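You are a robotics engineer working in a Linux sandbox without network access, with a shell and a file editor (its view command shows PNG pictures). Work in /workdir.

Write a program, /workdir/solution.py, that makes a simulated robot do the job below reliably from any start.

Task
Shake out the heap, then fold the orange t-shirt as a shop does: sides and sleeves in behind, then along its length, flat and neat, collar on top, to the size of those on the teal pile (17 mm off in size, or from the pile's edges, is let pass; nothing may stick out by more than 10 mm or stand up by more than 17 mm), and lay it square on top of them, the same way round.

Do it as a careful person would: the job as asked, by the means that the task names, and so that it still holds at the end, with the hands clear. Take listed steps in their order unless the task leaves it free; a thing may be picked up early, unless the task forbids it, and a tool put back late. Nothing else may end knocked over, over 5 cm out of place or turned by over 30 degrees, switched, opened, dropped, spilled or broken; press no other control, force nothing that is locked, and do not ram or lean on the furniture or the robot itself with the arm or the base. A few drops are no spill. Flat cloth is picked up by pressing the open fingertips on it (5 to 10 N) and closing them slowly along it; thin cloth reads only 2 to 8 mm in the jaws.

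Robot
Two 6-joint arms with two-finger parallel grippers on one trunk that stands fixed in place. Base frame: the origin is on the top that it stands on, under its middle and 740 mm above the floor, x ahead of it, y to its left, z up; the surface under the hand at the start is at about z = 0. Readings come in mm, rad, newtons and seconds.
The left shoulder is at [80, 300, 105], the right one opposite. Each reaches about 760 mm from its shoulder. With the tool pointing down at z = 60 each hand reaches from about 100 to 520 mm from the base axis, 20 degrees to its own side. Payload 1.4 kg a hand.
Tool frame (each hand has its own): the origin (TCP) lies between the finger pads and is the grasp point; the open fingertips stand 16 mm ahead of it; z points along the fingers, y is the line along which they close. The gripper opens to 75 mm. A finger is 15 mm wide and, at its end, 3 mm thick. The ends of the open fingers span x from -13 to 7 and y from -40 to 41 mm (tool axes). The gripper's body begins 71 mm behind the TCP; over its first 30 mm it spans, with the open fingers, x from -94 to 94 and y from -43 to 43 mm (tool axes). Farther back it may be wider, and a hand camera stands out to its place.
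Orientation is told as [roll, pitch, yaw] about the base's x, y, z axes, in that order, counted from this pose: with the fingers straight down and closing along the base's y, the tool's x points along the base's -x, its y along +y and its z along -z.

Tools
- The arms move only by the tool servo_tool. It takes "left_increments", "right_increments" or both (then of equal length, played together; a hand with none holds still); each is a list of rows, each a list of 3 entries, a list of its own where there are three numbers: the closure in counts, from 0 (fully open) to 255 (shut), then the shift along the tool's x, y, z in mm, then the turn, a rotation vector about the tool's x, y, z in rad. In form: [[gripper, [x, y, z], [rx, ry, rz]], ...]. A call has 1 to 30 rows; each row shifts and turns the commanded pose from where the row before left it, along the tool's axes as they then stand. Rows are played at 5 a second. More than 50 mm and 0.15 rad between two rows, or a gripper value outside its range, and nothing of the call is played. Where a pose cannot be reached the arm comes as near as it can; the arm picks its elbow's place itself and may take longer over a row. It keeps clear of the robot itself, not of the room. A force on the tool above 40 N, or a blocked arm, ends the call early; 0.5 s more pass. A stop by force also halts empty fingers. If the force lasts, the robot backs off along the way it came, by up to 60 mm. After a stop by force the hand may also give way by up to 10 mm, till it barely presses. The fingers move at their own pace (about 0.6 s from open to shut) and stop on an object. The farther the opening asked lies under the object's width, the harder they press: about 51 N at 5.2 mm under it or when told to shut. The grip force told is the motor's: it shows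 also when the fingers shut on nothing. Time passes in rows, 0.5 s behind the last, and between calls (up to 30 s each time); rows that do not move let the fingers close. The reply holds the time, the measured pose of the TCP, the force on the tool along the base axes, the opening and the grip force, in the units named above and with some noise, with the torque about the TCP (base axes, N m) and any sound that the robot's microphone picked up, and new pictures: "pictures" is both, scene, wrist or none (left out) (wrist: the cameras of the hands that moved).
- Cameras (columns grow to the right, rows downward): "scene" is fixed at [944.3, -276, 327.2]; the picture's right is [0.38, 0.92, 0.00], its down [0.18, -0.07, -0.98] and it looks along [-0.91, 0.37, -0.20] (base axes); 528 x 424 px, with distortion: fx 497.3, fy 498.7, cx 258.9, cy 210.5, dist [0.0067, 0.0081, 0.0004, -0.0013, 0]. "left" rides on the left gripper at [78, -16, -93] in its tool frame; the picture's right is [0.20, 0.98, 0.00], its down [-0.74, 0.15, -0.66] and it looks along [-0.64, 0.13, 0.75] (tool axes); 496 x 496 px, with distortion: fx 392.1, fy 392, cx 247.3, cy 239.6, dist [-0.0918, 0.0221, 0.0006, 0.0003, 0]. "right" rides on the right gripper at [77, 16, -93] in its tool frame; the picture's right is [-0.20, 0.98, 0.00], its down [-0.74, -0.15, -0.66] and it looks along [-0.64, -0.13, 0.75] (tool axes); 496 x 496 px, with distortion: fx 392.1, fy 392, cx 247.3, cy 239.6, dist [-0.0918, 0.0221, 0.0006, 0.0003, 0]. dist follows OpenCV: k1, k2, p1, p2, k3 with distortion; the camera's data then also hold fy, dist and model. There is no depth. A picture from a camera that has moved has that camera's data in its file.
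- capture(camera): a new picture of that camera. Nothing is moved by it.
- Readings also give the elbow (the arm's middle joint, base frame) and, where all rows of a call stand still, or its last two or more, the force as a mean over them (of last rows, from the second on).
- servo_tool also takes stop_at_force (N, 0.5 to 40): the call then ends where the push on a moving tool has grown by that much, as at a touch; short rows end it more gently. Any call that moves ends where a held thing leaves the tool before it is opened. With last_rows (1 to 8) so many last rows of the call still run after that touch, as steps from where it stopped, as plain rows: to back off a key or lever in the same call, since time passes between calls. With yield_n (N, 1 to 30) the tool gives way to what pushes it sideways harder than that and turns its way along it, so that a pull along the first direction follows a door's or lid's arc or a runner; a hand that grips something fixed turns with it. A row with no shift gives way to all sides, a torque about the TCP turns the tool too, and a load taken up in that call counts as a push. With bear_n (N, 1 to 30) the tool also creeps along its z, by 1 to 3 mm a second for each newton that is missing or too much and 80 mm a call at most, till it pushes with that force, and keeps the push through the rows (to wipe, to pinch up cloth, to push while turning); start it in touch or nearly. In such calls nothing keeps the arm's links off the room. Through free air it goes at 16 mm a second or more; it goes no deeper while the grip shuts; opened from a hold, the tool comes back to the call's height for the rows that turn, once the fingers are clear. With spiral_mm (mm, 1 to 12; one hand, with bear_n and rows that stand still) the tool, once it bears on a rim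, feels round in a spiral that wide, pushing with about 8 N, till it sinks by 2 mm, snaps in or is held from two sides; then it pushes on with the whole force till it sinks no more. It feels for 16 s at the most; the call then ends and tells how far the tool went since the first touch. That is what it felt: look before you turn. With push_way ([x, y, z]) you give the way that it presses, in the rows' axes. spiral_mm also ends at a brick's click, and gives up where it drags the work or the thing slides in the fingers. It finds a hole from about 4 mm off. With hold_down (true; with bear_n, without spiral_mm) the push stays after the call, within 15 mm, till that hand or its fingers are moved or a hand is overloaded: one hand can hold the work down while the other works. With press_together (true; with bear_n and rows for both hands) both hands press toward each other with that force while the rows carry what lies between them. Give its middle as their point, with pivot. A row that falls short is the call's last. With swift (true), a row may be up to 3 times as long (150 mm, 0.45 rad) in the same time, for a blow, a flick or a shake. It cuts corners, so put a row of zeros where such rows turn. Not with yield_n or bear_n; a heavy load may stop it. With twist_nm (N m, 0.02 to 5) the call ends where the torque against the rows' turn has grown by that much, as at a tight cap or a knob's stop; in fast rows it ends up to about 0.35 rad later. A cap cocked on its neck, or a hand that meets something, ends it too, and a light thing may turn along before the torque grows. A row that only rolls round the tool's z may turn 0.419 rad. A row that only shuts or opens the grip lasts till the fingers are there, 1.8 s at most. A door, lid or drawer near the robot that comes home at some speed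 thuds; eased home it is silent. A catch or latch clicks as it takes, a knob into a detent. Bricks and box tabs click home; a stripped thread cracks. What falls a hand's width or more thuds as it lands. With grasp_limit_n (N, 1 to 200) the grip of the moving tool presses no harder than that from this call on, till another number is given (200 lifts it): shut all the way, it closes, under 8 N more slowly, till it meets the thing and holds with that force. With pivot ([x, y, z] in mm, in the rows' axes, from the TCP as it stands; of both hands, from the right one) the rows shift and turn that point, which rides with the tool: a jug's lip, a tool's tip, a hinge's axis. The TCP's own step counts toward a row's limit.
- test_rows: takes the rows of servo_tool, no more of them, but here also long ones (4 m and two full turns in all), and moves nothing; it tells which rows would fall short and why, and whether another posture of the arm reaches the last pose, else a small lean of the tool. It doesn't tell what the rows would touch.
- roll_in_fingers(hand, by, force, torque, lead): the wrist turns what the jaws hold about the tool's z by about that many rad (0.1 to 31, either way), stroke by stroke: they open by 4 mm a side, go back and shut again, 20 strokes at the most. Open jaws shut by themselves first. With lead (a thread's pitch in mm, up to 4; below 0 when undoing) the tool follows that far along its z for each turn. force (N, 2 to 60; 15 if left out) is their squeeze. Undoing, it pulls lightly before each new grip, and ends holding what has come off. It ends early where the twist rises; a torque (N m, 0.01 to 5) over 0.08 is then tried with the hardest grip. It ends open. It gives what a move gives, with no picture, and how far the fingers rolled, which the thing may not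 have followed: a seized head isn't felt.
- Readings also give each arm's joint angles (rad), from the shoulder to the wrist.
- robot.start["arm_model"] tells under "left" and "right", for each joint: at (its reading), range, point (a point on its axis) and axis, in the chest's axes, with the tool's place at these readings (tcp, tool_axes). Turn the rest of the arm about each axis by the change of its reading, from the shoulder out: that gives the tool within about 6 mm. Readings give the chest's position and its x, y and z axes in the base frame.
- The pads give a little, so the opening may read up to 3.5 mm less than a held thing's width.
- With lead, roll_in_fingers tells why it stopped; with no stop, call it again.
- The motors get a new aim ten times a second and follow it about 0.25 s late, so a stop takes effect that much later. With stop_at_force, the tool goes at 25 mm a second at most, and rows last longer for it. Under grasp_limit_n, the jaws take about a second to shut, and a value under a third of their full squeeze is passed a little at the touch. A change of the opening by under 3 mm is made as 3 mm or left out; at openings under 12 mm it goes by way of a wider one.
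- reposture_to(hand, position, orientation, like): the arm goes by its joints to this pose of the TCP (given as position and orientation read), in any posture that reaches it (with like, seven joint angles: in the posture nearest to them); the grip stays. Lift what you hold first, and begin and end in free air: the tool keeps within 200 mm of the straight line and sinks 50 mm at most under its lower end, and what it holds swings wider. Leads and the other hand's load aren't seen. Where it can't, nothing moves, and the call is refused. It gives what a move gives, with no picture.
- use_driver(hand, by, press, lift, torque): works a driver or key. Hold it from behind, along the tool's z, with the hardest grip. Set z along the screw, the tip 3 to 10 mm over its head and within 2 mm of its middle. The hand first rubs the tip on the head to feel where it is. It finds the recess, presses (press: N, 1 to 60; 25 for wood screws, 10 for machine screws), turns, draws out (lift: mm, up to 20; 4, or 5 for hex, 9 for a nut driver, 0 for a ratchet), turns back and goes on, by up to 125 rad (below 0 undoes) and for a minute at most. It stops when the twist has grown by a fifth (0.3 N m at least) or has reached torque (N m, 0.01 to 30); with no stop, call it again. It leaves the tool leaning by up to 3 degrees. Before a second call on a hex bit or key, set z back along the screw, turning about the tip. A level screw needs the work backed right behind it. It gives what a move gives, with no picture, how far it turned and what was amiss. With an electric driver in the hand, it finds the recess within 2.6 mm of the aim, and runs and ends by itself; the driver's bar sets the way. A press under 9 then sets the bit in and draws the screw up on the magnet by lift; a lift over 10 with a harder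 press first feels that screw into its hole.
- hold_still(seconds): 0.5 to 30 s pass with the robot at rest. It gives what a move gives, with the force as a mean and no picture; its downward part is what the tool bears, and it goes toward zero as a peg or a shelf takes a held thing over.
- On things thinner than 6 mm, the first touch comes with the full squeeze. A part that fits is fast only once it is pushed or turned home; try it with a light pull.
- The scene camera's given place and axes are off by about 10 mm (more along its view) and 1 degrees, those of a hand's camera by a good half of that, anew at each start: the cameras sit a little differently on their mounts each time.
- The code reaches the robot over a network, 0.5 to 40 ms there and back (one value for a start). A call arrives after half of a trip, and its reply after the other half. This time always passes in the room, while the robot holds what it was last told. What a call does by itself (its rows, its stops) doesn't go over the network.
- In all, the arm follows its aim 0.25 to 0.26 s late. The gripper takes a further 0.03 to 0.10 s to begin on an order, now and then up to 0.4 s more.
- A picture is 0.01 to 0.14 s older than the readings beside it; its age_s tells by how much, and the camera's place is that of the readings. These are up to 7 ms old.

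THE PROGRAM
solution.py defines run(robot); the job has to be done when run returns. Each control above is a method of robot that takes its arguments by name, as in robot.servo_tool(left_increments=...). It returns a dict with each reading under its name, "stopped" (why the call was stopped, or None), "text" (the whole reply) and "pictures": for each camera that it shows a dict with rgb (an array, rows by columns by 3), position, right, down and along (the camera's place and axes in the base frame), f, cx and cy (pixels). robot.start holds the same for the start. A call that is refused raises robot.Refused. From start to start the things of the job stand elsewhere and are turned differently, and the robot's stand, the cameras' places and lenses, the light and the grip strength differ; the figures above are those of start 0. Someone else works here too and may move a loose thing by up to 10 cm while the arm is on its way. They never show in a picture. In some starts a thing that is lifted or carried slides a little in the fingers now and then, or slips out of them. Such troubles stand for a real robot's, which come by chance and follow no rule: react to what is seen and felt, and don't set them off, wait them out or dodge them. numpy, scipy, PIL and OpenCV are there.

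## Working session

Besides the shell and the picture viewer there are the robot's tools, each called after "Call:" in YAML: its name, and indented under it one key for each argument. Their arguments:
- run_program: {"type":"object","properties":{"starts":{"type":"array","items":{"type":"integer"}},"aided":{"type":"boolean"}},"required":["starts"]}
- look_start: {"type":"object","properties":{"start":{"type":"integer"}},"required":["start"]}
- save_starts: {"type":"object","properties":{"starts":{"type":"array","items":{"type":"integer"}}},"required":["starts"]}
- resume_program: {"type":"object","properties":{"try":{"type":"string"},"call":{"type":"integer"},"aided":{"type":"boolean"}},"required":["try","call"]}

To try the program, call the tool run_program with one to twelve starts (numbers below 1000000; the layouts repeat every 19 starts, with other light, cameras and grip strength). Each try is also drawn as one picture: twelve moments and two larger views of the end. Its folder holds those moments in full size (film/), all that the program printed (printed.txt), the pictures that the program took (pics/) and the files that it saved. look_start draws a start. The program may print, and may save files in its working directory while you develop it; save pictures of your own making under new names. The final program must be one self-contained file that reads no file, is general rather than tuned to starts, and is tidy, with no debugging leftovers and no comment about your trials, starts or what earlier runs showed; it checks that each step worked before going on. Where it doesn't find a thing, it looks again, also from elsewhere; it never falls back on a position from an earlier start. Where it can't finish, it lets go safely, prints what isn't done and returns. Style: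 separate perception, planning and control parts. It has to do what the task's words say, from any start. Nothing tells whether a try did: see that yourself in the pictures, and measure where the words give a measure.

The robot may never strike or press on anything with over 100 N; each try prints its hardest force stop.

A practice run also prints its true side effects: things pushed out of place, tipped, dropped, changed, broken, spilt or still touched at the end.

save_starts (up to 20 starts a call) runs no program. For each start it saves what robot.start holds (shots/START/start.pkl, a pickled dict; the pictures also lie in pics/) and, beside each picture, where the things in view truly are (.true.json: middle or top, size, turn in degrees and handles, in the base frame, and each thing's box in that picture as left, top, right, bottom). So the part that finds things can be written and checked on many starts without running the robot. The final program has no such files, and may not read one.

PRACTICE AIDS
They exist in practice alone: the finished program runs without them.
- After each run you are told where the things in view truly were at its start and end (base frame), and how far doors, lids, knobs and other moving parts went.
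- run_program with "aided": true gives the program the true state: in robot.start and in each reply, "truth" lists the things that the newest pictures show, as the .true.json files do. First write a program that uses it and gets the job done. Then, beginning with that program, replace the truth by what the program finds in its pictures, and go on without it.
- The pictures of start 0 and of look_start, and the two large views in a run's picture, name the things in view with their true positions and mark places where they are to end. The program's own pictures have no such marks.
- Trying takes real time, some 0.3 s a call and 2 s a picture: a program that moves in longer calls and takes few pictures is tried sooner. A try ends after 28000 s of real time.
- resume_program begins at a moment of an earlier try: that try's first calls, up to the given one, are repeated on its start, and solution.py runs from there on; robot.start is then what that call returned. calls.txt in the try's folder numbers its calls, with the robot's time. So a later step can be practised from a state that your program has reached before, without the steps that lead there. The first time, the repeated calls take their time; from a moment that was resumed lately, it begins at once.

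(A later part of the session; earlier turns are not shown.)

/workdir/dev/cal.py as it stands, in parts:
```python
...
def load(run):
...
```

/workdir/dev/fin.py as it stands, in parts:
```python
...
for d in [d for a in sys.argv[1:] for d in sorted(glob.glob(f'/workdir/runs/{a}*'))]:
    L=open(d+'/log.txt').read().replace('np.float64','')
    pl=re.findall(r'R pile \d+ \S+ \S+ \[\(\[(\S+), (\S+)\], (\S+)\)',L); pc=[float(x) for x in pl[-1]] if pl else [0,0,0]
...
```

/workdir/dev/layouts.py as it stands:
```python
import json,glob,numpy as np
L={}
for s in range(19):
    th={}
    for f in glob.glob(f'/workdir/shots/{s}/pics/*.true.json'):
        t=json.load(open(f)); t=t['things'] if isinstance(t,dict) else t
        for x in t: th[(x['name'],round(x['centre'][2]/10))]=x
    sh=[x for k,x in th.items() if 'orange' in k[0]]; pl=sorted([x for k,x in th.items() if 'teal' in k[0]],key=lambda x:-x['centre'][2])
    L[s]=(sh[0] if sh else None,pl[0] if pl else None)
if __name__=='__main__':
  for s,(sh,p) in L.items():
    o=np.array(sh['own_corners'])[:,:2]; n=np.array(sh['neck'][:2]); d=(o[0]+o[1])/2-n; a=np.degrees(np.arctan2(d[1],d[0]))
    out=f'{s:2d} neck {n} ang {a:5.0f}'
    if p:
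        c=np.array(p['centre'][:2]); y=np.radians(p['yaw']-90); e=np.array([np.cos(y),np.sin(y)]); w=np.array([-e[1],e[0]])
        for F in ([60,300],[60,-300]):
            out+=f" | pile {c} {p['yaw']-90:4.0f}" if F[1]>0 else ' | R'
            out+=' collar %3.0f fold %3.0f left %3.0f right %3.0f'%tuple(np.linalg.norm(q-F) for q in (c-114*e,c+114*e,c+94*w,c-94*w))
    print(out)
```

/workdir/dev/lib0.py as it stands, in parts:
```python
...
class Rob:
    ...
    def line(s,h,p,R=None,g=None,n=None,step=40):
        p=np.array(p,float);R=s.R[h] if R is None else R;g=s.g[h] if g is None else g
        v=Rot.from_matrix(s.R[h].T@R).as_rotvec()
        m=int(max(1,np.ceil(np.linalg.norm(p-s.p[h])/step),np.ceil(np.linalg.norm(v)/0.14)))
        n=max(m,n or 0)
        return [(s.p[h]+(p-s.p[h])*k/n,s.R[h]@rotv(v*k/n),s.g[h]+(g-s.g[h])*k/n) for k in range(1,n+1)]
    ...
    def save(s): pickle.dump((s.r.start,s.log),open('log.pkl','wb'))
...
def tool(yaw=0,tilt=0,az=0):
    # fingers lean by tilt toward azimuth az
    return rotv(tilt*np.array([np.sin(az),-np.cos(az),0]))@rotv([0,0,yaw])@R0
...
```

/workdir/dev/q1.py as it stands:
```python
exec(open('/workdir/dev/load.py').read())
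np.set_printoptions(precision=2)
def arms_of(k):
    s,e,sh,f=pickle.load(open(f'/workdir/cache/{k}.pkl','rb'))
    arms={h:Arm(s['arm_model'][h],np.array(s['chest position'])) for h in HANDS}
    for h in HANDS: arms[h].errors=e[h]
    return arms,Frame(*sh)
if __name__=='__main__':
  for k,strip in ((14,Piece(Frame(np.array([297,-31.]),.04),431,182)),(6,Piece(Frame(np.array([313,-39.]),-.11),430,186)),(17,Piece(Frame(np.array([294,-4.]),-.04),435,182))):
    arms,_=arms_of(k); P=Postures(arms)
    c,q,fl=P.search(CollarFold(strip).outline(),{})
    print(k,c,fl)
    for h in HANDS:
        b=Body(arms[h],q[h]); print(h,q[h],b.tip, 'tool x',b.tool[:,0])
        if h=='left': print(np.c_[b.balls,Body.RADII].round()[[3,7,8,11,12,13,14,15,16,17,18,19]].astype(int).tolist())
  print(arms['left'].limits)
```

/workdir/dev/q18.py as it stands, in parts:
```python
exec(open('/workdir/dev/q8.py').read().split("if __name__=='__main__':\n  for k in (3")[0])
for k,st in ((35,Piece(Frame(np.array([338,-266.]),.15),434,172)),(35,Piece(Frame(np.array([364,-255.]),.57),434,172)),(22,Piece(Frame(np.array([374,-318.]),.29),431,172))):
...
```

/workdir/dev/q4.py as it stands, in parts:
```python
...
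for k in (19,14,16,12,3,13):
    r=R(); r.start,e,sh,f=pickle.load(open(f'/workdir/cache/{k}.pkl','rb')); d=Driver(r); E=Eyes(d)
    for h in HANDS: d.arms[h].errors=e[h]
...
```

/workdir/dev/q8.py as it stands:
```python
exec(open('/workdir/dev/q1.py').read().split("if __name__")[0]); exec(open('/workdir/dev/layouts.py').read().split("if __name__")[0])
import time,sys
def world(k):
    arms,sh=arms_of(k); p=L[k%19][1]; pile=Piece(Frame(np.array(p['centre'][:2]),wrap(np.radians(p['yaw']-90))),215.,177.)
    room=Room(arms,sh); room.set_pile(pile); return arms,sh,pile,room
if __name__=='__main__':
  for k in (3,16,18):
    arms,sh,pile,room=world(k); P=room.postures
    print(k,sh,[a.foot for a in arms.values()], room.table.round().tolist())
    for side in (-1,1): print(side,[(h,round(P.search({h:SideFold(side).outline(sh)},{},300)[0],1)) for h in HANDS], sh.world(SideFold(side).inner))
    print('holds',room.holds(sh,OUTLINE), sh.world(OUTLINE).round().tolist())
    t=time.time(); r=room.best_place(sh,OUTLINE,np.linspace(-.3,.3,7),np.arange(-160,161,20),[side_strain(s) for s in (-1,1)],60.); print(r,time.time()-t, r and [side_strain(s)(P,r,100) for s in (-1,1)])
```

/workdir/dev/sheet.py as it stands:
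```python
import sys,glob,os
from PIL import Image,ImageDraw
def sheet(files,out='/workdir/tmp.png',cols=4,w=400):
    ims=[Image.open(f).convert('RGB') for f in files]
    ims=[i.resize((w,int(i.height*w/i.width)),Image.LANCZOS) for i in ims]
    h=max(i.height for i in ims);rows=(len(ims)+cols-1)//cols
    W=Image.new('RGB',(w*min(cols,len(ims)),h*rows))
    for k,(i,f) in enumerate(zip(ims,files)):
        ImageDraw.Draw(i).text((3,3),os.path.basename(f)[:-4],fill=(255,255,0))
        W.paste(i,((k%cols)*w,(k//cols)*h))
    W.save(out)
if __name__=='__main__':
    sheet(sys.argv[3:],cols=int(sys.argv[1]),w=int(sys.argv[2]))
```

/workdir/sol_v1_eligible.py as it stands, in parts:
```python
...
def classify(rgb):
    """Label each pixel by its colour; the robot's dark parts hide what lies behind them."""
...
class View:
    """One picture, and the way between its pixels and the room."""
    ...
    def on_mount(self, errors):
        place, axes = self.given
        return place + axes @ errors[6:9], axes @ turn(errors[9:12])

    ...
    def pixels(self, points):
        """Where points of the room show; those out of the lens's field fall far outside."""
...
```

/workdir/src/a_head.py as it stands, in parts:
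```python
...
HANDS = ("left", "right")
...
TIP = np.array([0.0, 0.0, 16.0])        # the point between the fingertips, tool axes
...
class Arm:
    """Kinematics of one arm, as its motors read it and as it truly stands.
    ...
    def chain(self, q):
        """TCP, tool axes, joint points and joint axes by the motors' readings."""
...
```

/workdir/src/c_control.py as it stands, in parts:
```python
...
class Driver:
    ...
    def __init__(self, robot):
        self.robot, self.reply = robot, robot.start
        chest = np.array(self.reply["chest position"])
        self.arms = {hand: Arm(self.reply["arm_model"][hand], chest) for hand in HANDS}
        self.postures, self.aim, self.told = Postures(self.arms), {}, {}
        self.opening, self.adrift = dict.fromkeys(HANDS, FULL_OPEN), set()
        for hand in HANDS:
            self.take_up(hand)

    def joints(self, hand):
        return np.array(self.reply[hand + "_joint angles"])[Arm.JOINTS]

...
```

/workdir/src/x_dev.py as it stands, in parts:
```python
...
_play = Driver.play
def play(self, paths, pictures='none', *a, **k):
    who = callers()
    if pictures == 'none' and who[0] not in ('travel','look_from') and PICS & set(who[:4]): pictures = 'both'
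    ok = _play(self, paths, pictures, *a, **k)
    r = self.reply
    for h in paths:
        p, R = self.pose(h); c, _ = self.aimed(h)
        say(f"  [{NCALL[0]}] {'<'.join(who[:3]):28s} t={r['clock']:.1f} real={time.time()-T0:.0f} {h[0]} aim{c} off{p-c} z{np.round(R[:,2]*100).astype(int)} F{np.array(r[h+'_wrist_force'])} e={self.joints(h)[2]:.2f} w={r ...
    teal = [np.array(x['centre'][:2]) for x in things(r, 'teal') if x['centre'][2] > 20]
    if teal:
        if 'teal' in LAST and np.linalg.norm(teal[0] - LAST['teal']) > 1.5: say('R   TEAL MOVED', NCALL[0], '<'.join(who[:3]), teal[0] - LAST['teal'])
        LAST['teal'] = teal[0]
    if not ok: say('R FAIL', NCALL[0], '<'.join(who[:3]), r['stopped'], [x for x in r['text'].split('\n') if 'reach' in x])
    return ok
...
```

View /workdir/tmp.png

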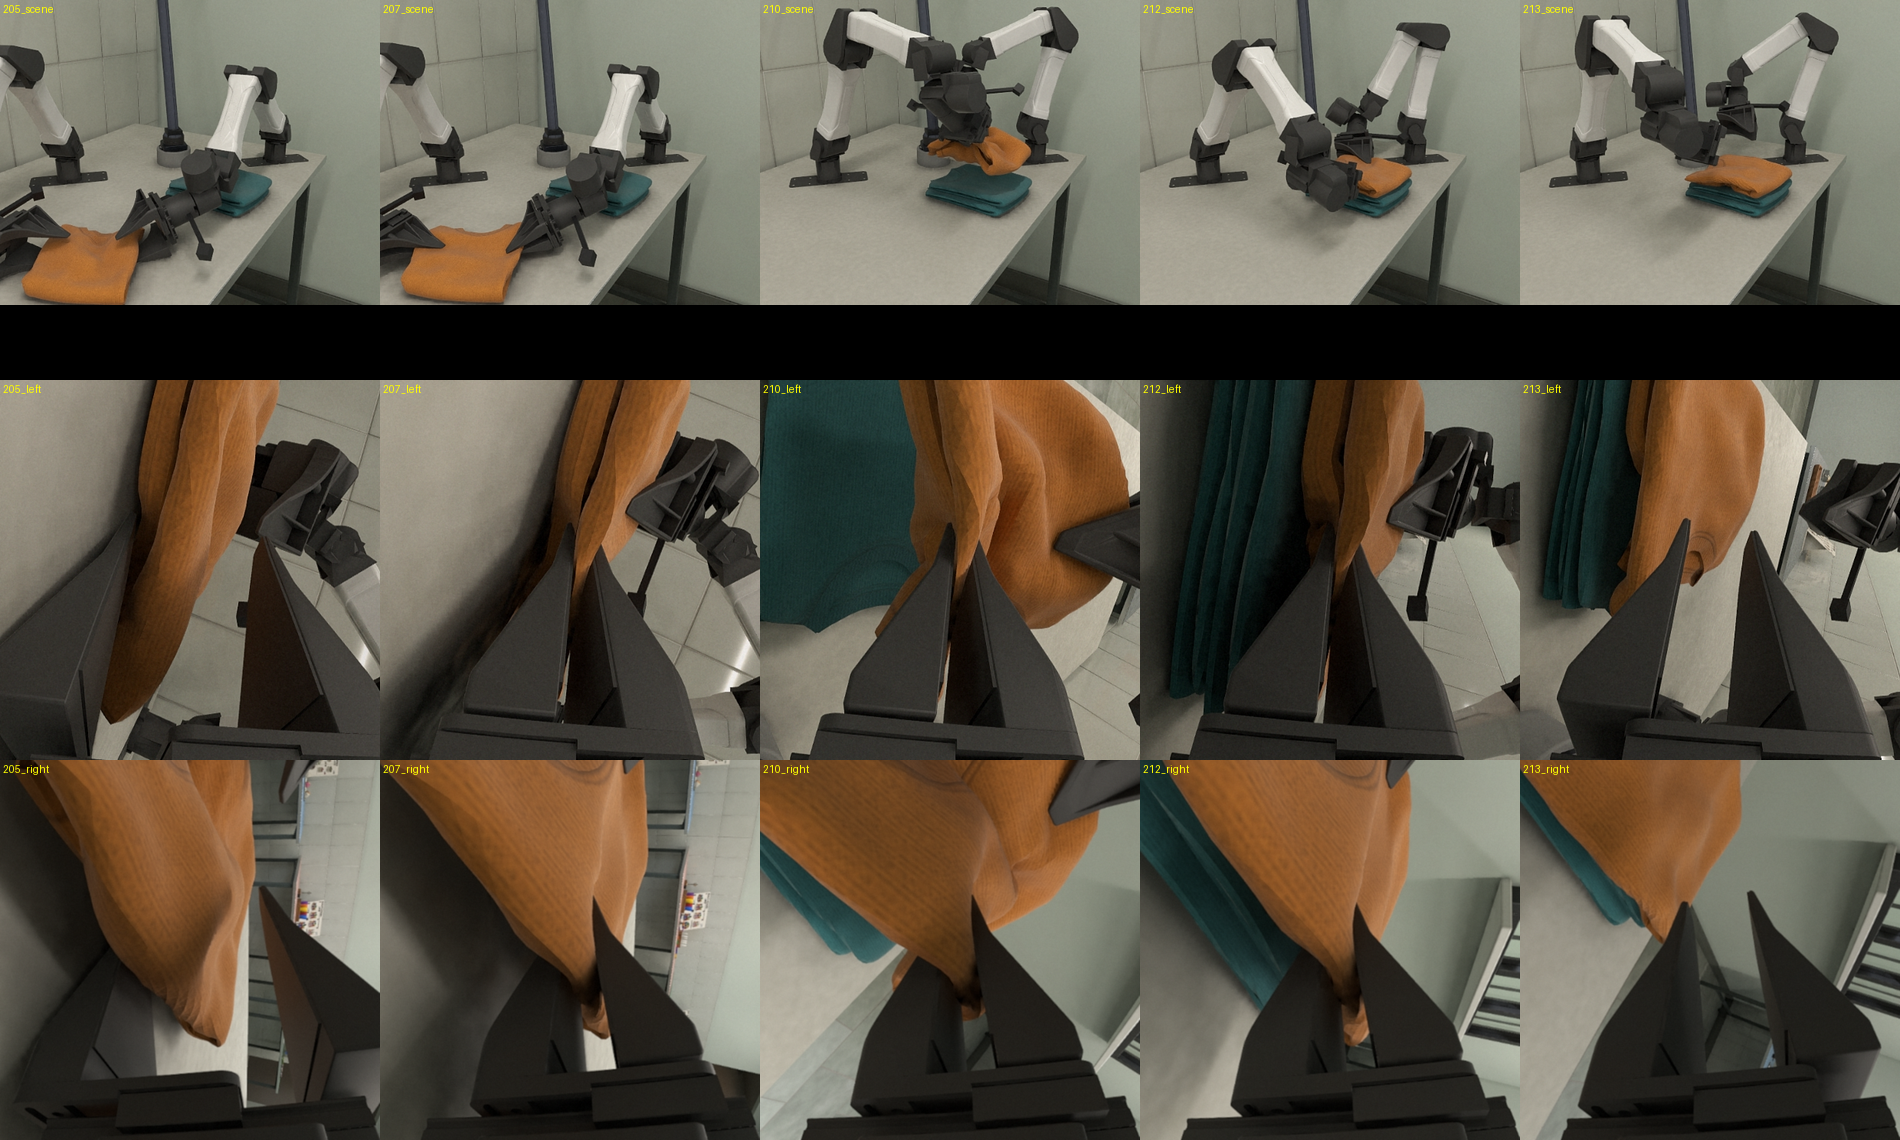

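```bash
cd /workdir; cat > dev/q19.py <<'E'
exec(open('/workdir/dev/q8.py').read().split("if __name__=='__main__':\n  for k in (3")[0])
import glob,json,re
from PIL import Image
def mount(k,hand):
    s,e,sh,f=pickle.load(open(f'/workdir/cache/{k}.pkl','rb'))
    arm=Arm(s['arm_model'][hand],np.array(s['chest position'])); q=np.array(s[hand+'_joint angles'])[Arm.JOINTS]
    v=View(s['pictures'][hand]); tcp,tool=arm.chain(q)[:2]; place,axes=v.on_mount(e[hand])
    return v,tool.T@(place-tcp)-TIP,tool.T@axes
def pic(run,k,hand,stage):
    n=sorted(glob.glob(run+'/pics/*_scene.png')); extra=2 if 'R pile' and k%19==12 else 0
    f=n[len(n)-10-extra+stage].replace('scene',hand)
    v,place,axes=mount(k,hand); v.rgb=np.array(Image.open(f).convert('RGB')); v.labels=classify(v.rgb); v.given=place,axes
    return v
if __name__=='__main__':
    stage=int(sys.argv[2]); tiles=[]
    for run in sorted(glob.glob(f'/workdir/runs/{sys.argv[1]}_start*')):
        k=int(run.split('start')[-1]); L=open(run+'/log.txt').read()
        for hand in HANDS:
            v=pic(run,k,hand,stage); im=v.rgb.copy()
            for d in range(0,61,10):
                p=v.pixels(np.array([[[4+d*.15,y,-d] for y in(-8,8)]],float))[0]; cv2.line(im,tuple(map(int,p[0])),tuple(map(int,p[1])),(0,255,0),1)
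            im=im[120:470,130:430].copy(); cv2.putText(im,f'{k} {hand[0]}',(3,18),0,.6,(255,255,0),2); tiles.append(cv2.resize(im,(240,280),interpolation=cv2.INTER_AREA))
    while len(tiles)%8: tiles.append(tiles[0]*0)
    Image.fromarray(np.vstack([np.hstack(tiles[i:i+8]) for i in range(0,len(tiles),8)])).save('/workdir/tmp.png')
E
python3 dev/q19.py 049 3
```

```text
(no output)
```

View /workdir/tmp.png

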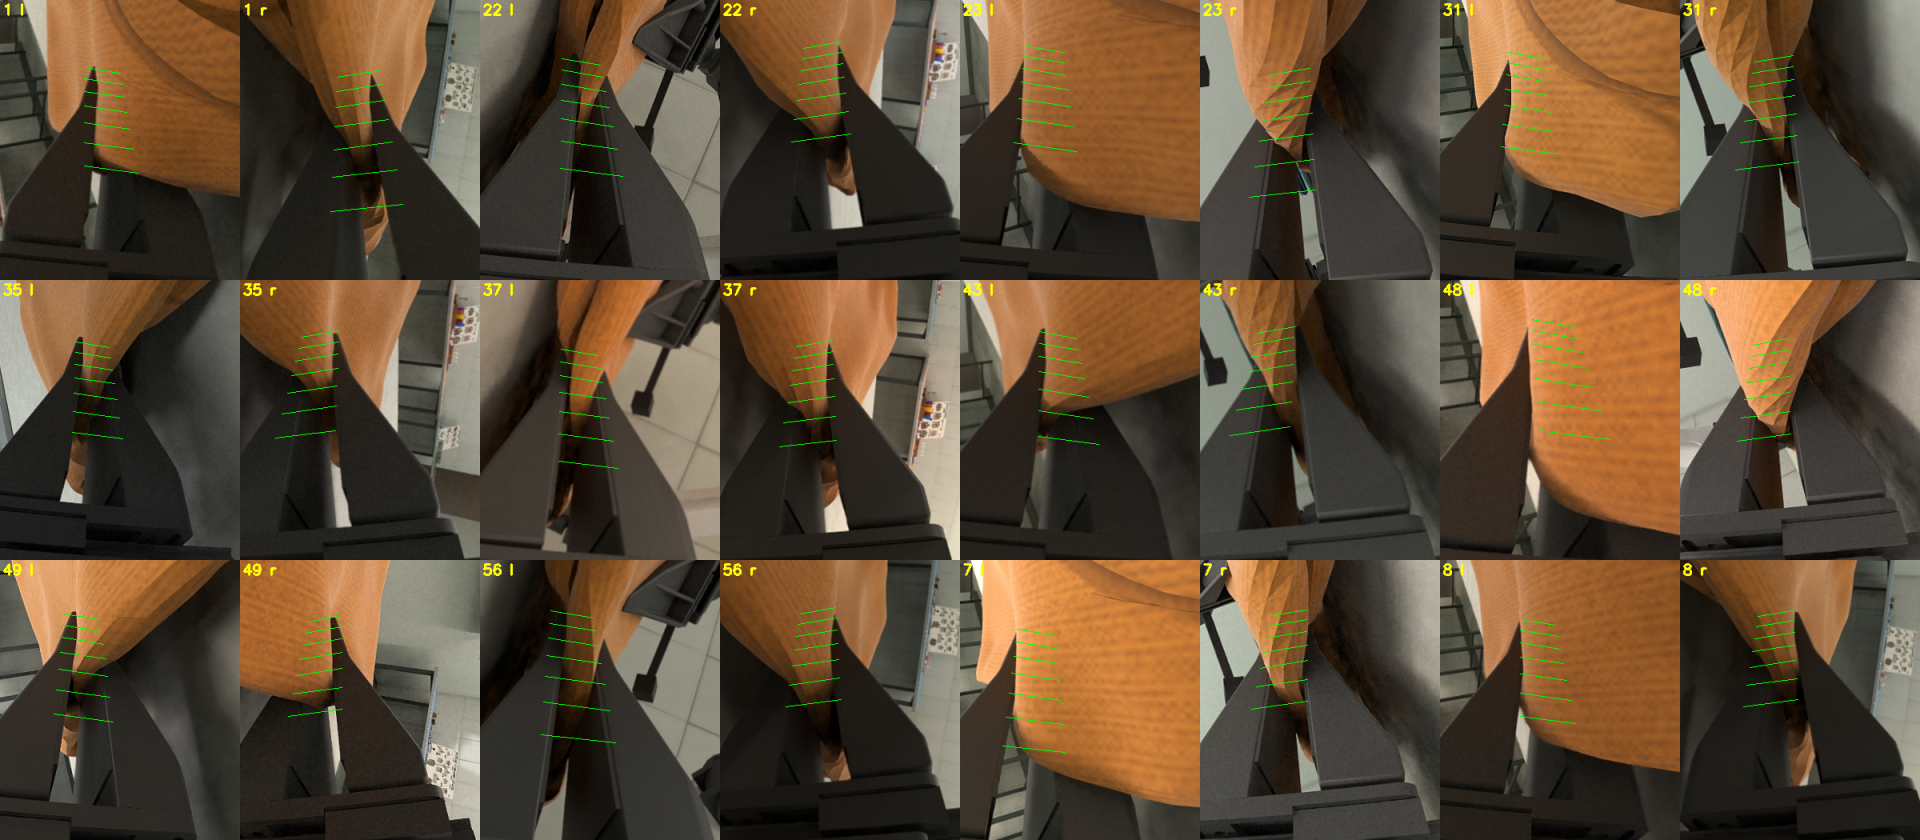

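```bash
cd /workdir; python3 dev/sheet.py 8 230 $(ls runs/049_start{22,8,37,35}/h*.png | awk 'NR%3!=2') ; grep -E "^R   height" runs/049_start{22,8,37,35,7}/log.txt | cut -c1-200; grep -n "LAID" -B3 runs/049_start22/log.txt | cut -c1-120; grep "== step" runs/049_start22/log.txt
```

```text
runs/049_start22/log.txt:R   height 208 15325 [54.  66.  76.5 91.5 94.5] [[-56, -20, 94], [-76, -39, 92], [-101, 69, 87]] true [76.0]
runs/049_start22/log.txt:R   height 222 14394 [51.  66.  75.  93.  94.5] [[-65, -16, 94], [-77, -42, 90], [-108, 70, 87]] true [75.0]
runs/049_start22/log.txt:R   height 236 13957 [51.  66.  75.  91.5 97.5] [[-116, -10, 98], [-56, -18, 94], [-72, -36, 90]] true [75.0]
runs/049_start8/log.txt:R   height 155 18868 [49.5 64.5 72.  96.  97.5] [[30, 80, 98], [6, 84, 93], [54, 81, 90]] true [76.0]
runs/049_start8/log.txt:R   height 167 19464 [49.5 64.5 72.  96.  97.5] [[-53, 78, 98], [40, 80, 98], [-48, -87, 74]] true [75.0]
runs/049_start8/log.txt:R   height 178 18905 [48.  64.5 70.5 96.  97.5] [[-59, 81, 98], [10, 80, 98], [42, 78, 98]] true [74.0]
runs/049_start37/log.txt:R   height 177 19199 [54.  66.  75.  76.5 91.5] [[-112, -16, 92], [-17, -66, 76], [-8, -34, 76]] true [76.0]
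runs/049_start37/log.txt:R   height 191 19373 [51.  66.  73.5 75.  75. ] [[-17, -66, 75], [-2, -32, 75], [16, -15, 75]] true [75.0]
runs/049_start37/log.txt:R   height 205 19151 [54.  67.5 75.  76.5 93. ] [[-113, -6, 93], [-17, -32, 76], [2, -16, 76]] true [76.0]
runs/049_start35/log.txt:R   height 198 18872 [52.5 66.  72.  76.5 76.5] [[-2, -24, 76], [22, -28, 76], [-23, -12, 74]] true [73.0]
runs/049_start35/log.txt:R   height 212 19526 [52.5 67.5 72.  76.5 76.5] [[8, -26, 76], [31, -16, 76], [-100, -54, 72]] true [73.0]
runs/049_start35/log.txt:R   height 225 18553 [52.5 66.  72.  96.  97.5] [[-71, -36, 98], [20, -27, 75], [-18, -26, 74]] true [73.0]
runs/049_start7/log.txt:R   height 156 16770 [45.  67.5 76.5 78.  78. ] [[12, -45, 78], [13, -21, 78], [32, -57, 78]] true [79.0]
runs/049_start7/log.txt:R   height 168 15809 [45. 69. 75. 78. 78.] [[14, -46, 78], [-92, -68, 76], [20, -22, 76]] true [77.0]
runs/049_start7/log.txt:R   height 180 17713 [43.5 67.5 75.  78.  78. ] [[13, -48, 78], [31, -32, 78], [-96, -68, 76]] true [78.0]
261-  [190] look_from<look_at<look_round t=528.7 real=1607 r aim[125.4  11.4 294.8] off[-1.5 -0.6 -1.2] z[ 21  50 -84] F
262-  [191] travel<look_from<look_at     t=530.0 real=1608 r aim[257.4  99.1 280.1] off[-1.1 -3.2  6.3] z[  4  56 -83] F
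263-  [192] look_from<look_at<look_round t=530.7 real=1609 r aim[257.4  99.1 280.1] off[-0.4 -3.1  5.1] z[  4  56 -83] F
264:R LAID box u -108.5 110.5 v -102.0 82.5 rect [  1. -10.] [185. 218.] -0.9 sides [(-97, 76), (-100, 76), (-100, 81), 
R == step 0 finding the shirt and the pile at call 0 t 0 real 0
R == step 1 laying the shirt out within reach at call 9 t 10 real 13
R == step 2 folding in a side and its sleeve at call 41 t 92 real 186
R == step 3 folding in a side and its sleeve at call 60 t 144 real 397
R == step 4 folding the shirt along its length at call 78 t 191 real 567
R == step 5 turning it the same way round as the pile at call 126 t 362 real 1133
R == step 6 laying it on the pile at call 152 t 461 real 1384
R == step 7 flattening it square on the pile at call 192 t 531 real 1609
```

View /workdir/tmp.png

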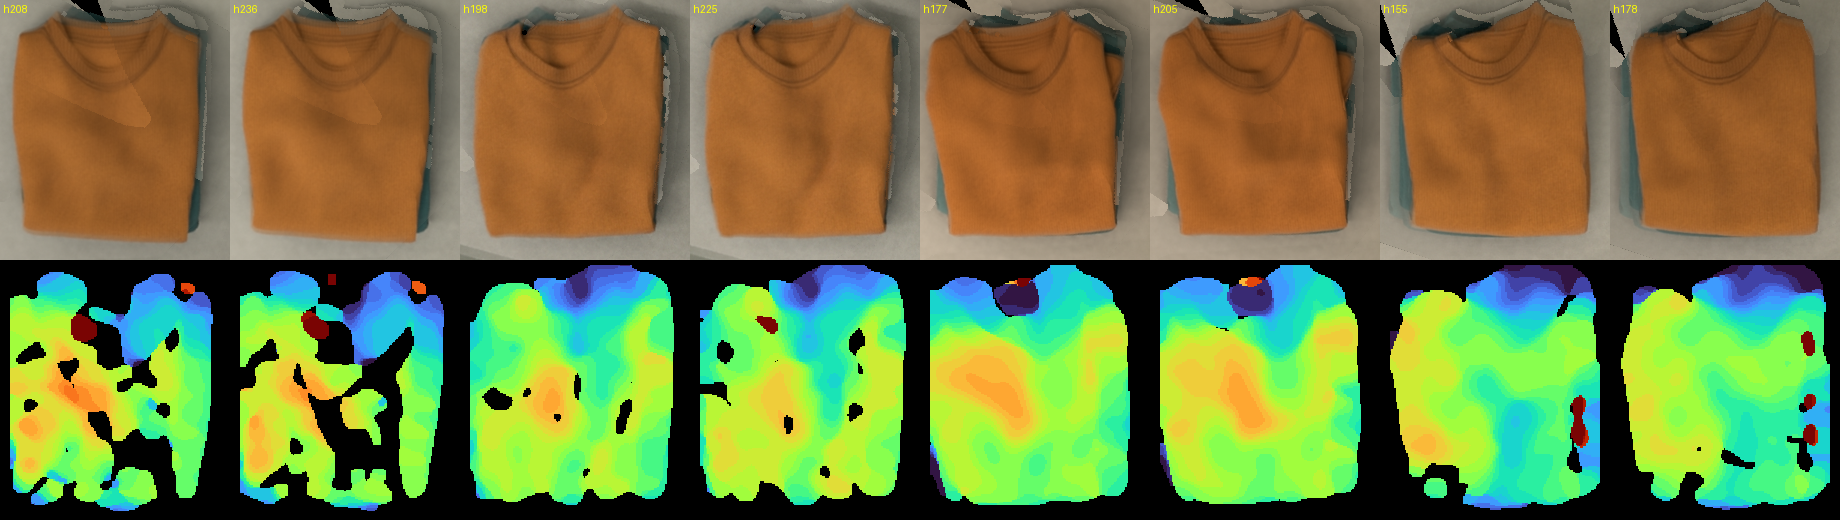

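```bash
cd /workdir; ls; wc -l src/*; cat dev/mk.sh; cat dev/e35.py; cat dev/ed.py
```

```text
__pycache__
all_scene.png
cache
dev
pics
runs
shots
sol_v1_eligible.py
solution.py
src
src_030
src_bak_ctx10
src_bak_ctx9
start0
tmp.png
tmp1.png
tmp2.png
   190 src/a_head.py
   209 src/b2_plan.py
   245 src/b3_moves.py
   110 src/b4_room.py
   397 src/b_percept.py
   249 src/c_control.py
   159 src/e_skills.py
   288 src/f_job.py
   134 src/x_dev.py
  1981 total
#!/bin/bash
cd /workdir; F="src/a_head.py src/b_percept.py src/b2_plan.py src/b3_moves.py src/b4_room.py src/c_control.py src/e_skills.py src/f_job.py"
if [ $# -gt 0 ]; then cat $F src/x_dev.py "$@" > solution.py; else cat $F > solution.py; fi; python3 -m py_compile solution.py; date

PICS |= {'lay_on_pile'}
HOOKS[6] = laid_look
def sub(f,a,b,n=1):
    f='/workdir/src/'+f; s=open(f).read(); assert s.count(a)>=1,(f,a); open(f,'w').write(s.replace(a,b) if n==0 else s.replace(a,b,n))
def between(f,a,b,new):
    f='/workdir/src/'+f; s=open(f).read(); i=s.index(a); j=s.index(b,i) if b else len(s); open(f,'w').write(s[:i]+new+s[j:])
```

```bash
cd /workdir; cat src/f_job.py
```

```text
# ---------------------------------------------------------------- the job

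class Job:
    """The steps in their order. Each looks first, has a few tries, and checks what it did."""
    TRIES = 3

    def __init__(self, robot):
        self.driver = Driver(robot)
        self.eyes = Eyes(self.driver)
        self.hands = Hands(self.driver, self.eyes)
        self.postures = self.driver.postures
        self.room = self.pile = None
        self.shirt, self.folded = None, []      # the shirt's frame and its folded sides, till it is folded in half
        self.packet = self.toes = None

    def steps(self):
        return [("finding the shirt and the pile", self.survey),
                ("laying the shirt out within reach", self.spread_out),
                *(("folding in a side and its sleeve", lambda side=side: self.fold_side(side)) for side in SideFold.ORDER),
                ("folding the shirt along its length", self.fold_in_half),
                ("turning it the same way round as the pile", self.turn_packet),
                ("laying it on the pile", self.lay_on_pile),
                ("flattening it square on the pile", self.finish)]

    # ---- looking

    def survey(self):
        """Look over the table, find the flat shirt and calibrate both arms on it; then find the pile."""
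        arms, views = self.driver.arms, []
        for _ in range(self.TRIES):
            views += self.eyes.sweep()
            shirt, _, _ = match_outline(whole_table(views, CLOTH_Z), OUTLINE, np.radians(np.arange(-180, 180, 4)))
            if shirt is not None:
                corners = shirt.world([[410, 140], [410, -140], [120, 190], [120, -190]])
                views += self.eyes.study("right", corners) + self.eyes.study("left", corners)
                self.shirt, misfit = calibrate(arms, views, self.eyes.learn_fingers(views), shirt)
                if misfit < 3.0:
                    break
                for arm in arms.values():
                    arm.errors = Arm.USUAL
                views = []
        else:
            raise Trouble("no orange shirt was found lying open")
        self.room = Room(arms, self.shirt)
        self.find_pile(rough_pile(views))

    def find_pile(self, guess):
        for _ in range(self.TRIES):
            guess = guess or rough_pile(self.eyes.sweep())
            if guess is not None:
                views = self.eyes.look_round(guess.origin)
                self.pile = fit_pile(views, guess)
                if self.pile and np.linalg.norm(self.pile.frame.origin - guess.origin) < 30:
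                    self.room.set_pile(self.pile)
                    self.postures.obstacles = pile_as_balls(self.pile)
                    return
                guess = rough_pile(views)
        raise Trouble("the teal pile was not found")

    def find_cloth(self, guess, outline, z):
        """Look at the cloth where it should be, and farther afield if it isn't all there. Returns frame and views."""
        low, high = outline.min(0), outline.max(0)
        middle, spread = (low + high) / 2, np.maximum((high - low) / 2 - [110, 170], [0, 0])
        spots = [middle + spread * way for way in ([-1, -1], [1, -1], [1, 1], [-1, 1])[:2 ** np.sum(spread > 20)]]
        frame = guess
        for swing in (40, 80, 80):
            angles = guess.angle + np.radians(np.arange(-swing, swing + 1, 4))
            views = self.eyes.look_over(frame.world(spots))
            found, agreement, cover = match_outline(whole_table(views, z), outline, angles)
            if agreement > 0.8 and cover > 0.65 and np.linalg.norm(found.world(middle) - frame.world(middle)) < 50:
                return found, self.eyes.fill_in(views, found.world(outline))
            if found is None:
                found = match_outline(whole_table(self.eyes.sweep(), z), outline, angles)[0]
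            frame = found or frame
        raise Trouble("the shirt does not lie as it should")

    def find_shirt(self):
        frame, views = self.find_cloth(self.shirt, shirt_outline(self.folded), CLOTH_Z)
        self.shirt = refit(views, frame, self.folded)
        return views

    def find_strip(self):
        """The shirt with both sides folded in, as wide as it is at the shoulders."""
        points = cloth_points(self.find_shirt(), self.shirt, 5.5)
        strip = fit_piece(points, self.shirt.angle)
        low, high = side_edges(points, strip.collar, [CollarFold.GRIP_U + 4])[0]
        aside = (low + high) / 2
        return Piece(strip.frame.at([0, aside / 2], -aside / strip.length), strip.length, high - low)

    def find_packet(self):
        frame, views = self.find_cloth(self.packet.frame, self.packet.outline, 12.0)
        views += [self.eyes.look_at(hand, frame.origin) for hand in HANDS if self.driver.arms[hand] is not views[0].arm]
        self.packet = fit_piece(cloth_points(views, frame, 12.0), frame.angle)

    # ---- bringing the cloth within reach

    def slide_to(self, piece, end, z, force):
        """Slide a piece to another frame, or half way there if no hand can do that. Returns the frame it went to."""
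        for goal in (end, piece.frame.toward(end, 2)[1]):
            slide = plan_slide(self.postures, piece, goal, z)
            if slide:
                return goal if self.hands.slide(slide, force) else piece.frame
        raise Trouble("no hand can slide the shirt")

    def place_shirt(self, strains):
        """Slide the open shirt to where these moves are easy. Returns False if there is no such place."""
        for _ in range(self.TRIES):
            now = worst_strain(strains, self.postures, self.shirt, 25.0)
            if now < 12.0:
                break
            outline = shirt_outline(self.folded)
            place = self.room.best_place(self.shirt, outline, np.linspace(-0.3, 0.3, 7), np.arange(-160, 161, 20), strains, 20.0)
            if place is None or now < 25.0 and np.abs(place.world(outline) - self.shirt.world(outline)).max() < 25:
                return place is not None
            low, high = np.clip([outline.min(0), outline.max(0)], [0, -166], [434, 166])
            middle = (low + high) / 2
            self.shirt = self.slide_to(Piece(self.shirt.at(middle), *(high - low)), place.at(middle), CLOTH_Z, 6.0).at(-middle)
            self.find_shirt()
        return True

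    def spread_out(self):
        """Put the shirt where all its folds can be made, or else both side folds."""
        self.find_shirt()
        sides = [side_strain(side) for side in SideFold.ORDER]
        self.place_shirt(sides + [collar_strain(436.0, 172.0, 201.0)]) or self.place_shirt(sides)

    def place_strip(self):
        """Slide the strip to where both hands can fold it."""
        for _ in range(self.TRIES):
            strip = self.find_strip()
            strains = [collar_strain(strip.length, strip.width)]
            now = worst_strain(strains, self.postures, strip.frame, 300.0)
            place = now > 10 and self.room.best_place(strip.frame, strip.outline, np.linspace(-0.9, 0.9, 13),
                                                      np.arange(-200, 201, 25), strains, min(60.0, now - 15))
            if not place:
                return strip
            self.shirt = self.slide_to(strip, place, 8.0, 7.0).at(strip.frame.local(self.shirt.origin))
        return self.find_strip()

    # ---- folding

    def fold_side(self, side):
        fold = SideFold(side)
        for attempt in range(self.TRIES):
            if attempt:
                self.find_shirt()
            self.place_shirt([side_strain(side)])
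            if self.take_sleeve_over(fold) and self.press_side(fold):
                return
        raise Trouble("the sleeve could not be taken over")

    def take_sleeve_over(self, fold):
        driver, hands, shirt = self.driver, self.hands, self.shirt
        hand = fold.plan(self.postures, shirt, hands.FEASIBLE)[1]
        view, = self.eyes.look_from(hands.prepare({hand: fold.outline(shirt)}, 55.0))
        sleeve, agreement = find_part([view], shirt, fold.sleeve, 75, 24, 0.2, cell=1.0)
        if agreement < 0.5:
            return False
        landed = hands.pinch(hand, lambda share_open: fold.grip(sleeve, share_open))
        tip, tool = driver.pose(hand)
        if not hands.holding(1.0, hands=[hand]):
            hands.rise(hand, opening=20.0)
            return False
        dragged = Frame(shirt.origin + tip[:2] - landed, shirt.angle)
        driver.follow({hand: fold.course(dragged, sleeve, tool, tip[:2], sleeve.local(landed), 16)})
        hands.let_go(hand, -fold.onward @ shirt.axes)
        return True

    def press_side(self, fold):
        """Check the new fold and pat it flat. Returns False if the side still lies open."""
        side, stations = fold.side, np.linspace(25, 415, 8)
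        views = self.eyes.look_over(self.shirt.world([[110, 20 * side], [340, 20 * side]]))
        self.shirt = refit(views, self.shirt, self.folded + [side])
        edge = side * side_edges(cloth_points(views, self.shirt, 8.0), self.shirt, stations)[:, int(side > 0)]
        if edge.max() > fold.line + 45:
            return False
        self.folded.append(side)
        along = np.c_[stations, np.polyval(np.polyfit(stations, edge, 1), stations) - 12][::-1]
        spots = np.vstack([along, [[100, 15], [120, -35], [160, -5]]]) * [1, side]
        self.hands.pat(self.shirt.world(spots), CLOTH_Z, 35.0 + 10 * len(self.folded))
        return True

    def fold_in_half(self):
        hands = self.hands
        for _ in range(self.TRIES):
            strip = self.place_strip()
            fold = CollarFold(strip)
            hands.begin(fold.outline())
            if hands.nip(fold) and hands.holding(1.0):
                break
            hands.slip_out(fold.held)
        else:
            raise Trouble("the shoulders could not be taken")
        arch = fold.arch(32)
        if not hands.move(goals_of(arch)):
            raise Trouble("the arms were stopped over the fold")
        hands.slip_out({hand: course[-1] for hand, course in arch.items()})
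        self.packet = Piece(strip.frame.at([strip.length / 2 - 85, 0], np.pi), 230.0, strip.width + 4)
        self.find_packet()
        if abs(self.packet.length - self.pile.length) > 45:
            raise Trouble("the fold did not halve the shirt")
        hands.pat(self.packet.frame.world(in_pairs([[-30, 58], [10, 58], [50, 58]])), 8.0, 55.0)
        self.find_packet()

    # ---- stacking

    def turn_packet(self):
        """Turn the packet on the table till its collar is toward the robot and both hands can carry it."""
        for left in range(self.TRIES + 1, -1, -1):
            packet = self.packet
            if self.toes is None:
                turned = replace(packet, frame=Frame(packet.frame.origin, self.pile.frame.angle / 4 - 0.45))
                self.toes = Carry.best_toes(Postures(self.driver.arms), turned, self.pile)
            if self.toes is None:
                raise Trouble("the pile is out of reach")
            strains = [carry_strain(packet, self.pile, self.toes)]
            now = worst_strain(strains, self.postures, packet.frame, 300.0)
            place = now > 25 and left and self.room.best_place(
                packet.frame, packet.outline, wrap(np.arange(-0.75, 0.35, 0.15) - packet.frame.angle),
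                np.arange(-120, 121, 30), [tolerant(strains[0], 0.1)], min(80.0, now - 15))
            if not place:
                return
            beyond = place.at([0, 0], 0.06 * (place.angle - packet.frame.angle))    # the cloth lags behind the fingers
            self.packet = replace(packet, frame=self.slide_to(packet, beyond, 8.0, 8.0))
            self.find_packet()

    def lay_on_pile(self):
        hands = self.hands
        for attempt in range(self.TRIES):
            self.find_pile(self.pile.frame)
            self.find_packet()
            self.turn_packet()
            carry = Carry(self.driver.arms, self.packet, self.pile, self.toes, 6.0 + 6.0 * attempt)
            hands.begin(carry.outline())
            if hands.scoop(carry) and hands.holding((5.5, 4.5, 1.0)[attempt]):
                break
            hands.slip_out(carry.held)
        else:
            raise Trouble("the folded shirt could not be taken up")
        hands.bias = {hand: np.zeros(3) for hand in HANDS}
        low, up = carry.slack(carry.held, 65.0), carry.slack(carry.held, carry.HEIGHT)
        over, near = carry.slack(carry.laid, carry.HEIGHT), carry.slack(carry.laid, PILE_TOP + 60)
        for first, second, steps in ((carry.held, low, 6), (low, up, 6), (up, over, 20), (over, near, 5)):
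            if not hands.glide(first, second, steps) or not hands.holding(1.0):
                raise Trouble("the folded shirt was lost on the way")
        hands.correct({hand: jaws.goal() for hand, jaws in near.items()}, (1, 1, 1))
        hands.glide(near, carry.laid, 6)
        laid, short = dict(carry.laid), carry.short_hand()
        if short:                           # it lets go first, and the other one draws the shirt the rest of the way
            hands.slip_out({short: laid.pop(short)})
            square = {hand: carry.square[hand].moved(Carry.STRETCH) for hand in laid}
            hands.glide(laid, square, 5)
            laid = square
        hands.slip_out(laid)

    def finish(self):
        """Pat the shirt flat. Pats come in pairs and keep off its edges, where they would work it off the pile."""
        pile, spots = self.pile, [[30, 55], [-10, 55], [-50, 55], [70, 55], [30, 20]]
        for _ in range(self.TRIES):
            self.hands.pat(pile.frame.world(in_pairs(spots)), PILE_TOP + 10, 60.0)
            views = self.eyes.look_round(pile.frame.origin)
            bumps = peaks(height_map(views, pile.frame, np.arange(PILE_TOP, PILE_TOP + 56, 1.5)), PILE_TOP + 31, 24.0)
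            if len(bumps) == 0:
                break
            spots = np.clip(bumps[:4, :2], [-80, -58], [80, 58])
        self.eyes.park(*HANDS)
        uv = footprint(views, pile.frame, ORANGE, np.arange(PILE_TOP + 6, PILE_TOP + 30, 4))
        if len(uv) < 5000:
            raise Trouble("the shirt does not lie on the pile")
        beyond = np.r_[-uv.min(0), uv.max(0)] - np.tile([pile.length, pile.width], 2) / 2
        print("The shirt lies on the pile, %.0f by %.0f mm; its edges are at most %.0f mm off the pile's."
              % (*np.ptp(uv, axis=0), np.abs(beyond).max()))
        if np.abs(beyond).max() > 17:
            raise Trouble("the shirt does not lie square")


def run(robot):
    job = Job(robot)
    steps = job.steps()
    for number, (_, step) in enumerate(steps):
        try:
            step()
        except (Trouble, robot.Refused) as trouble:
            print(f"Stopped: {trouble}. Not done: " + "; ".join(name for name, _ in steps[number:]) + ".")
            job.hands.put_down()
            return
```

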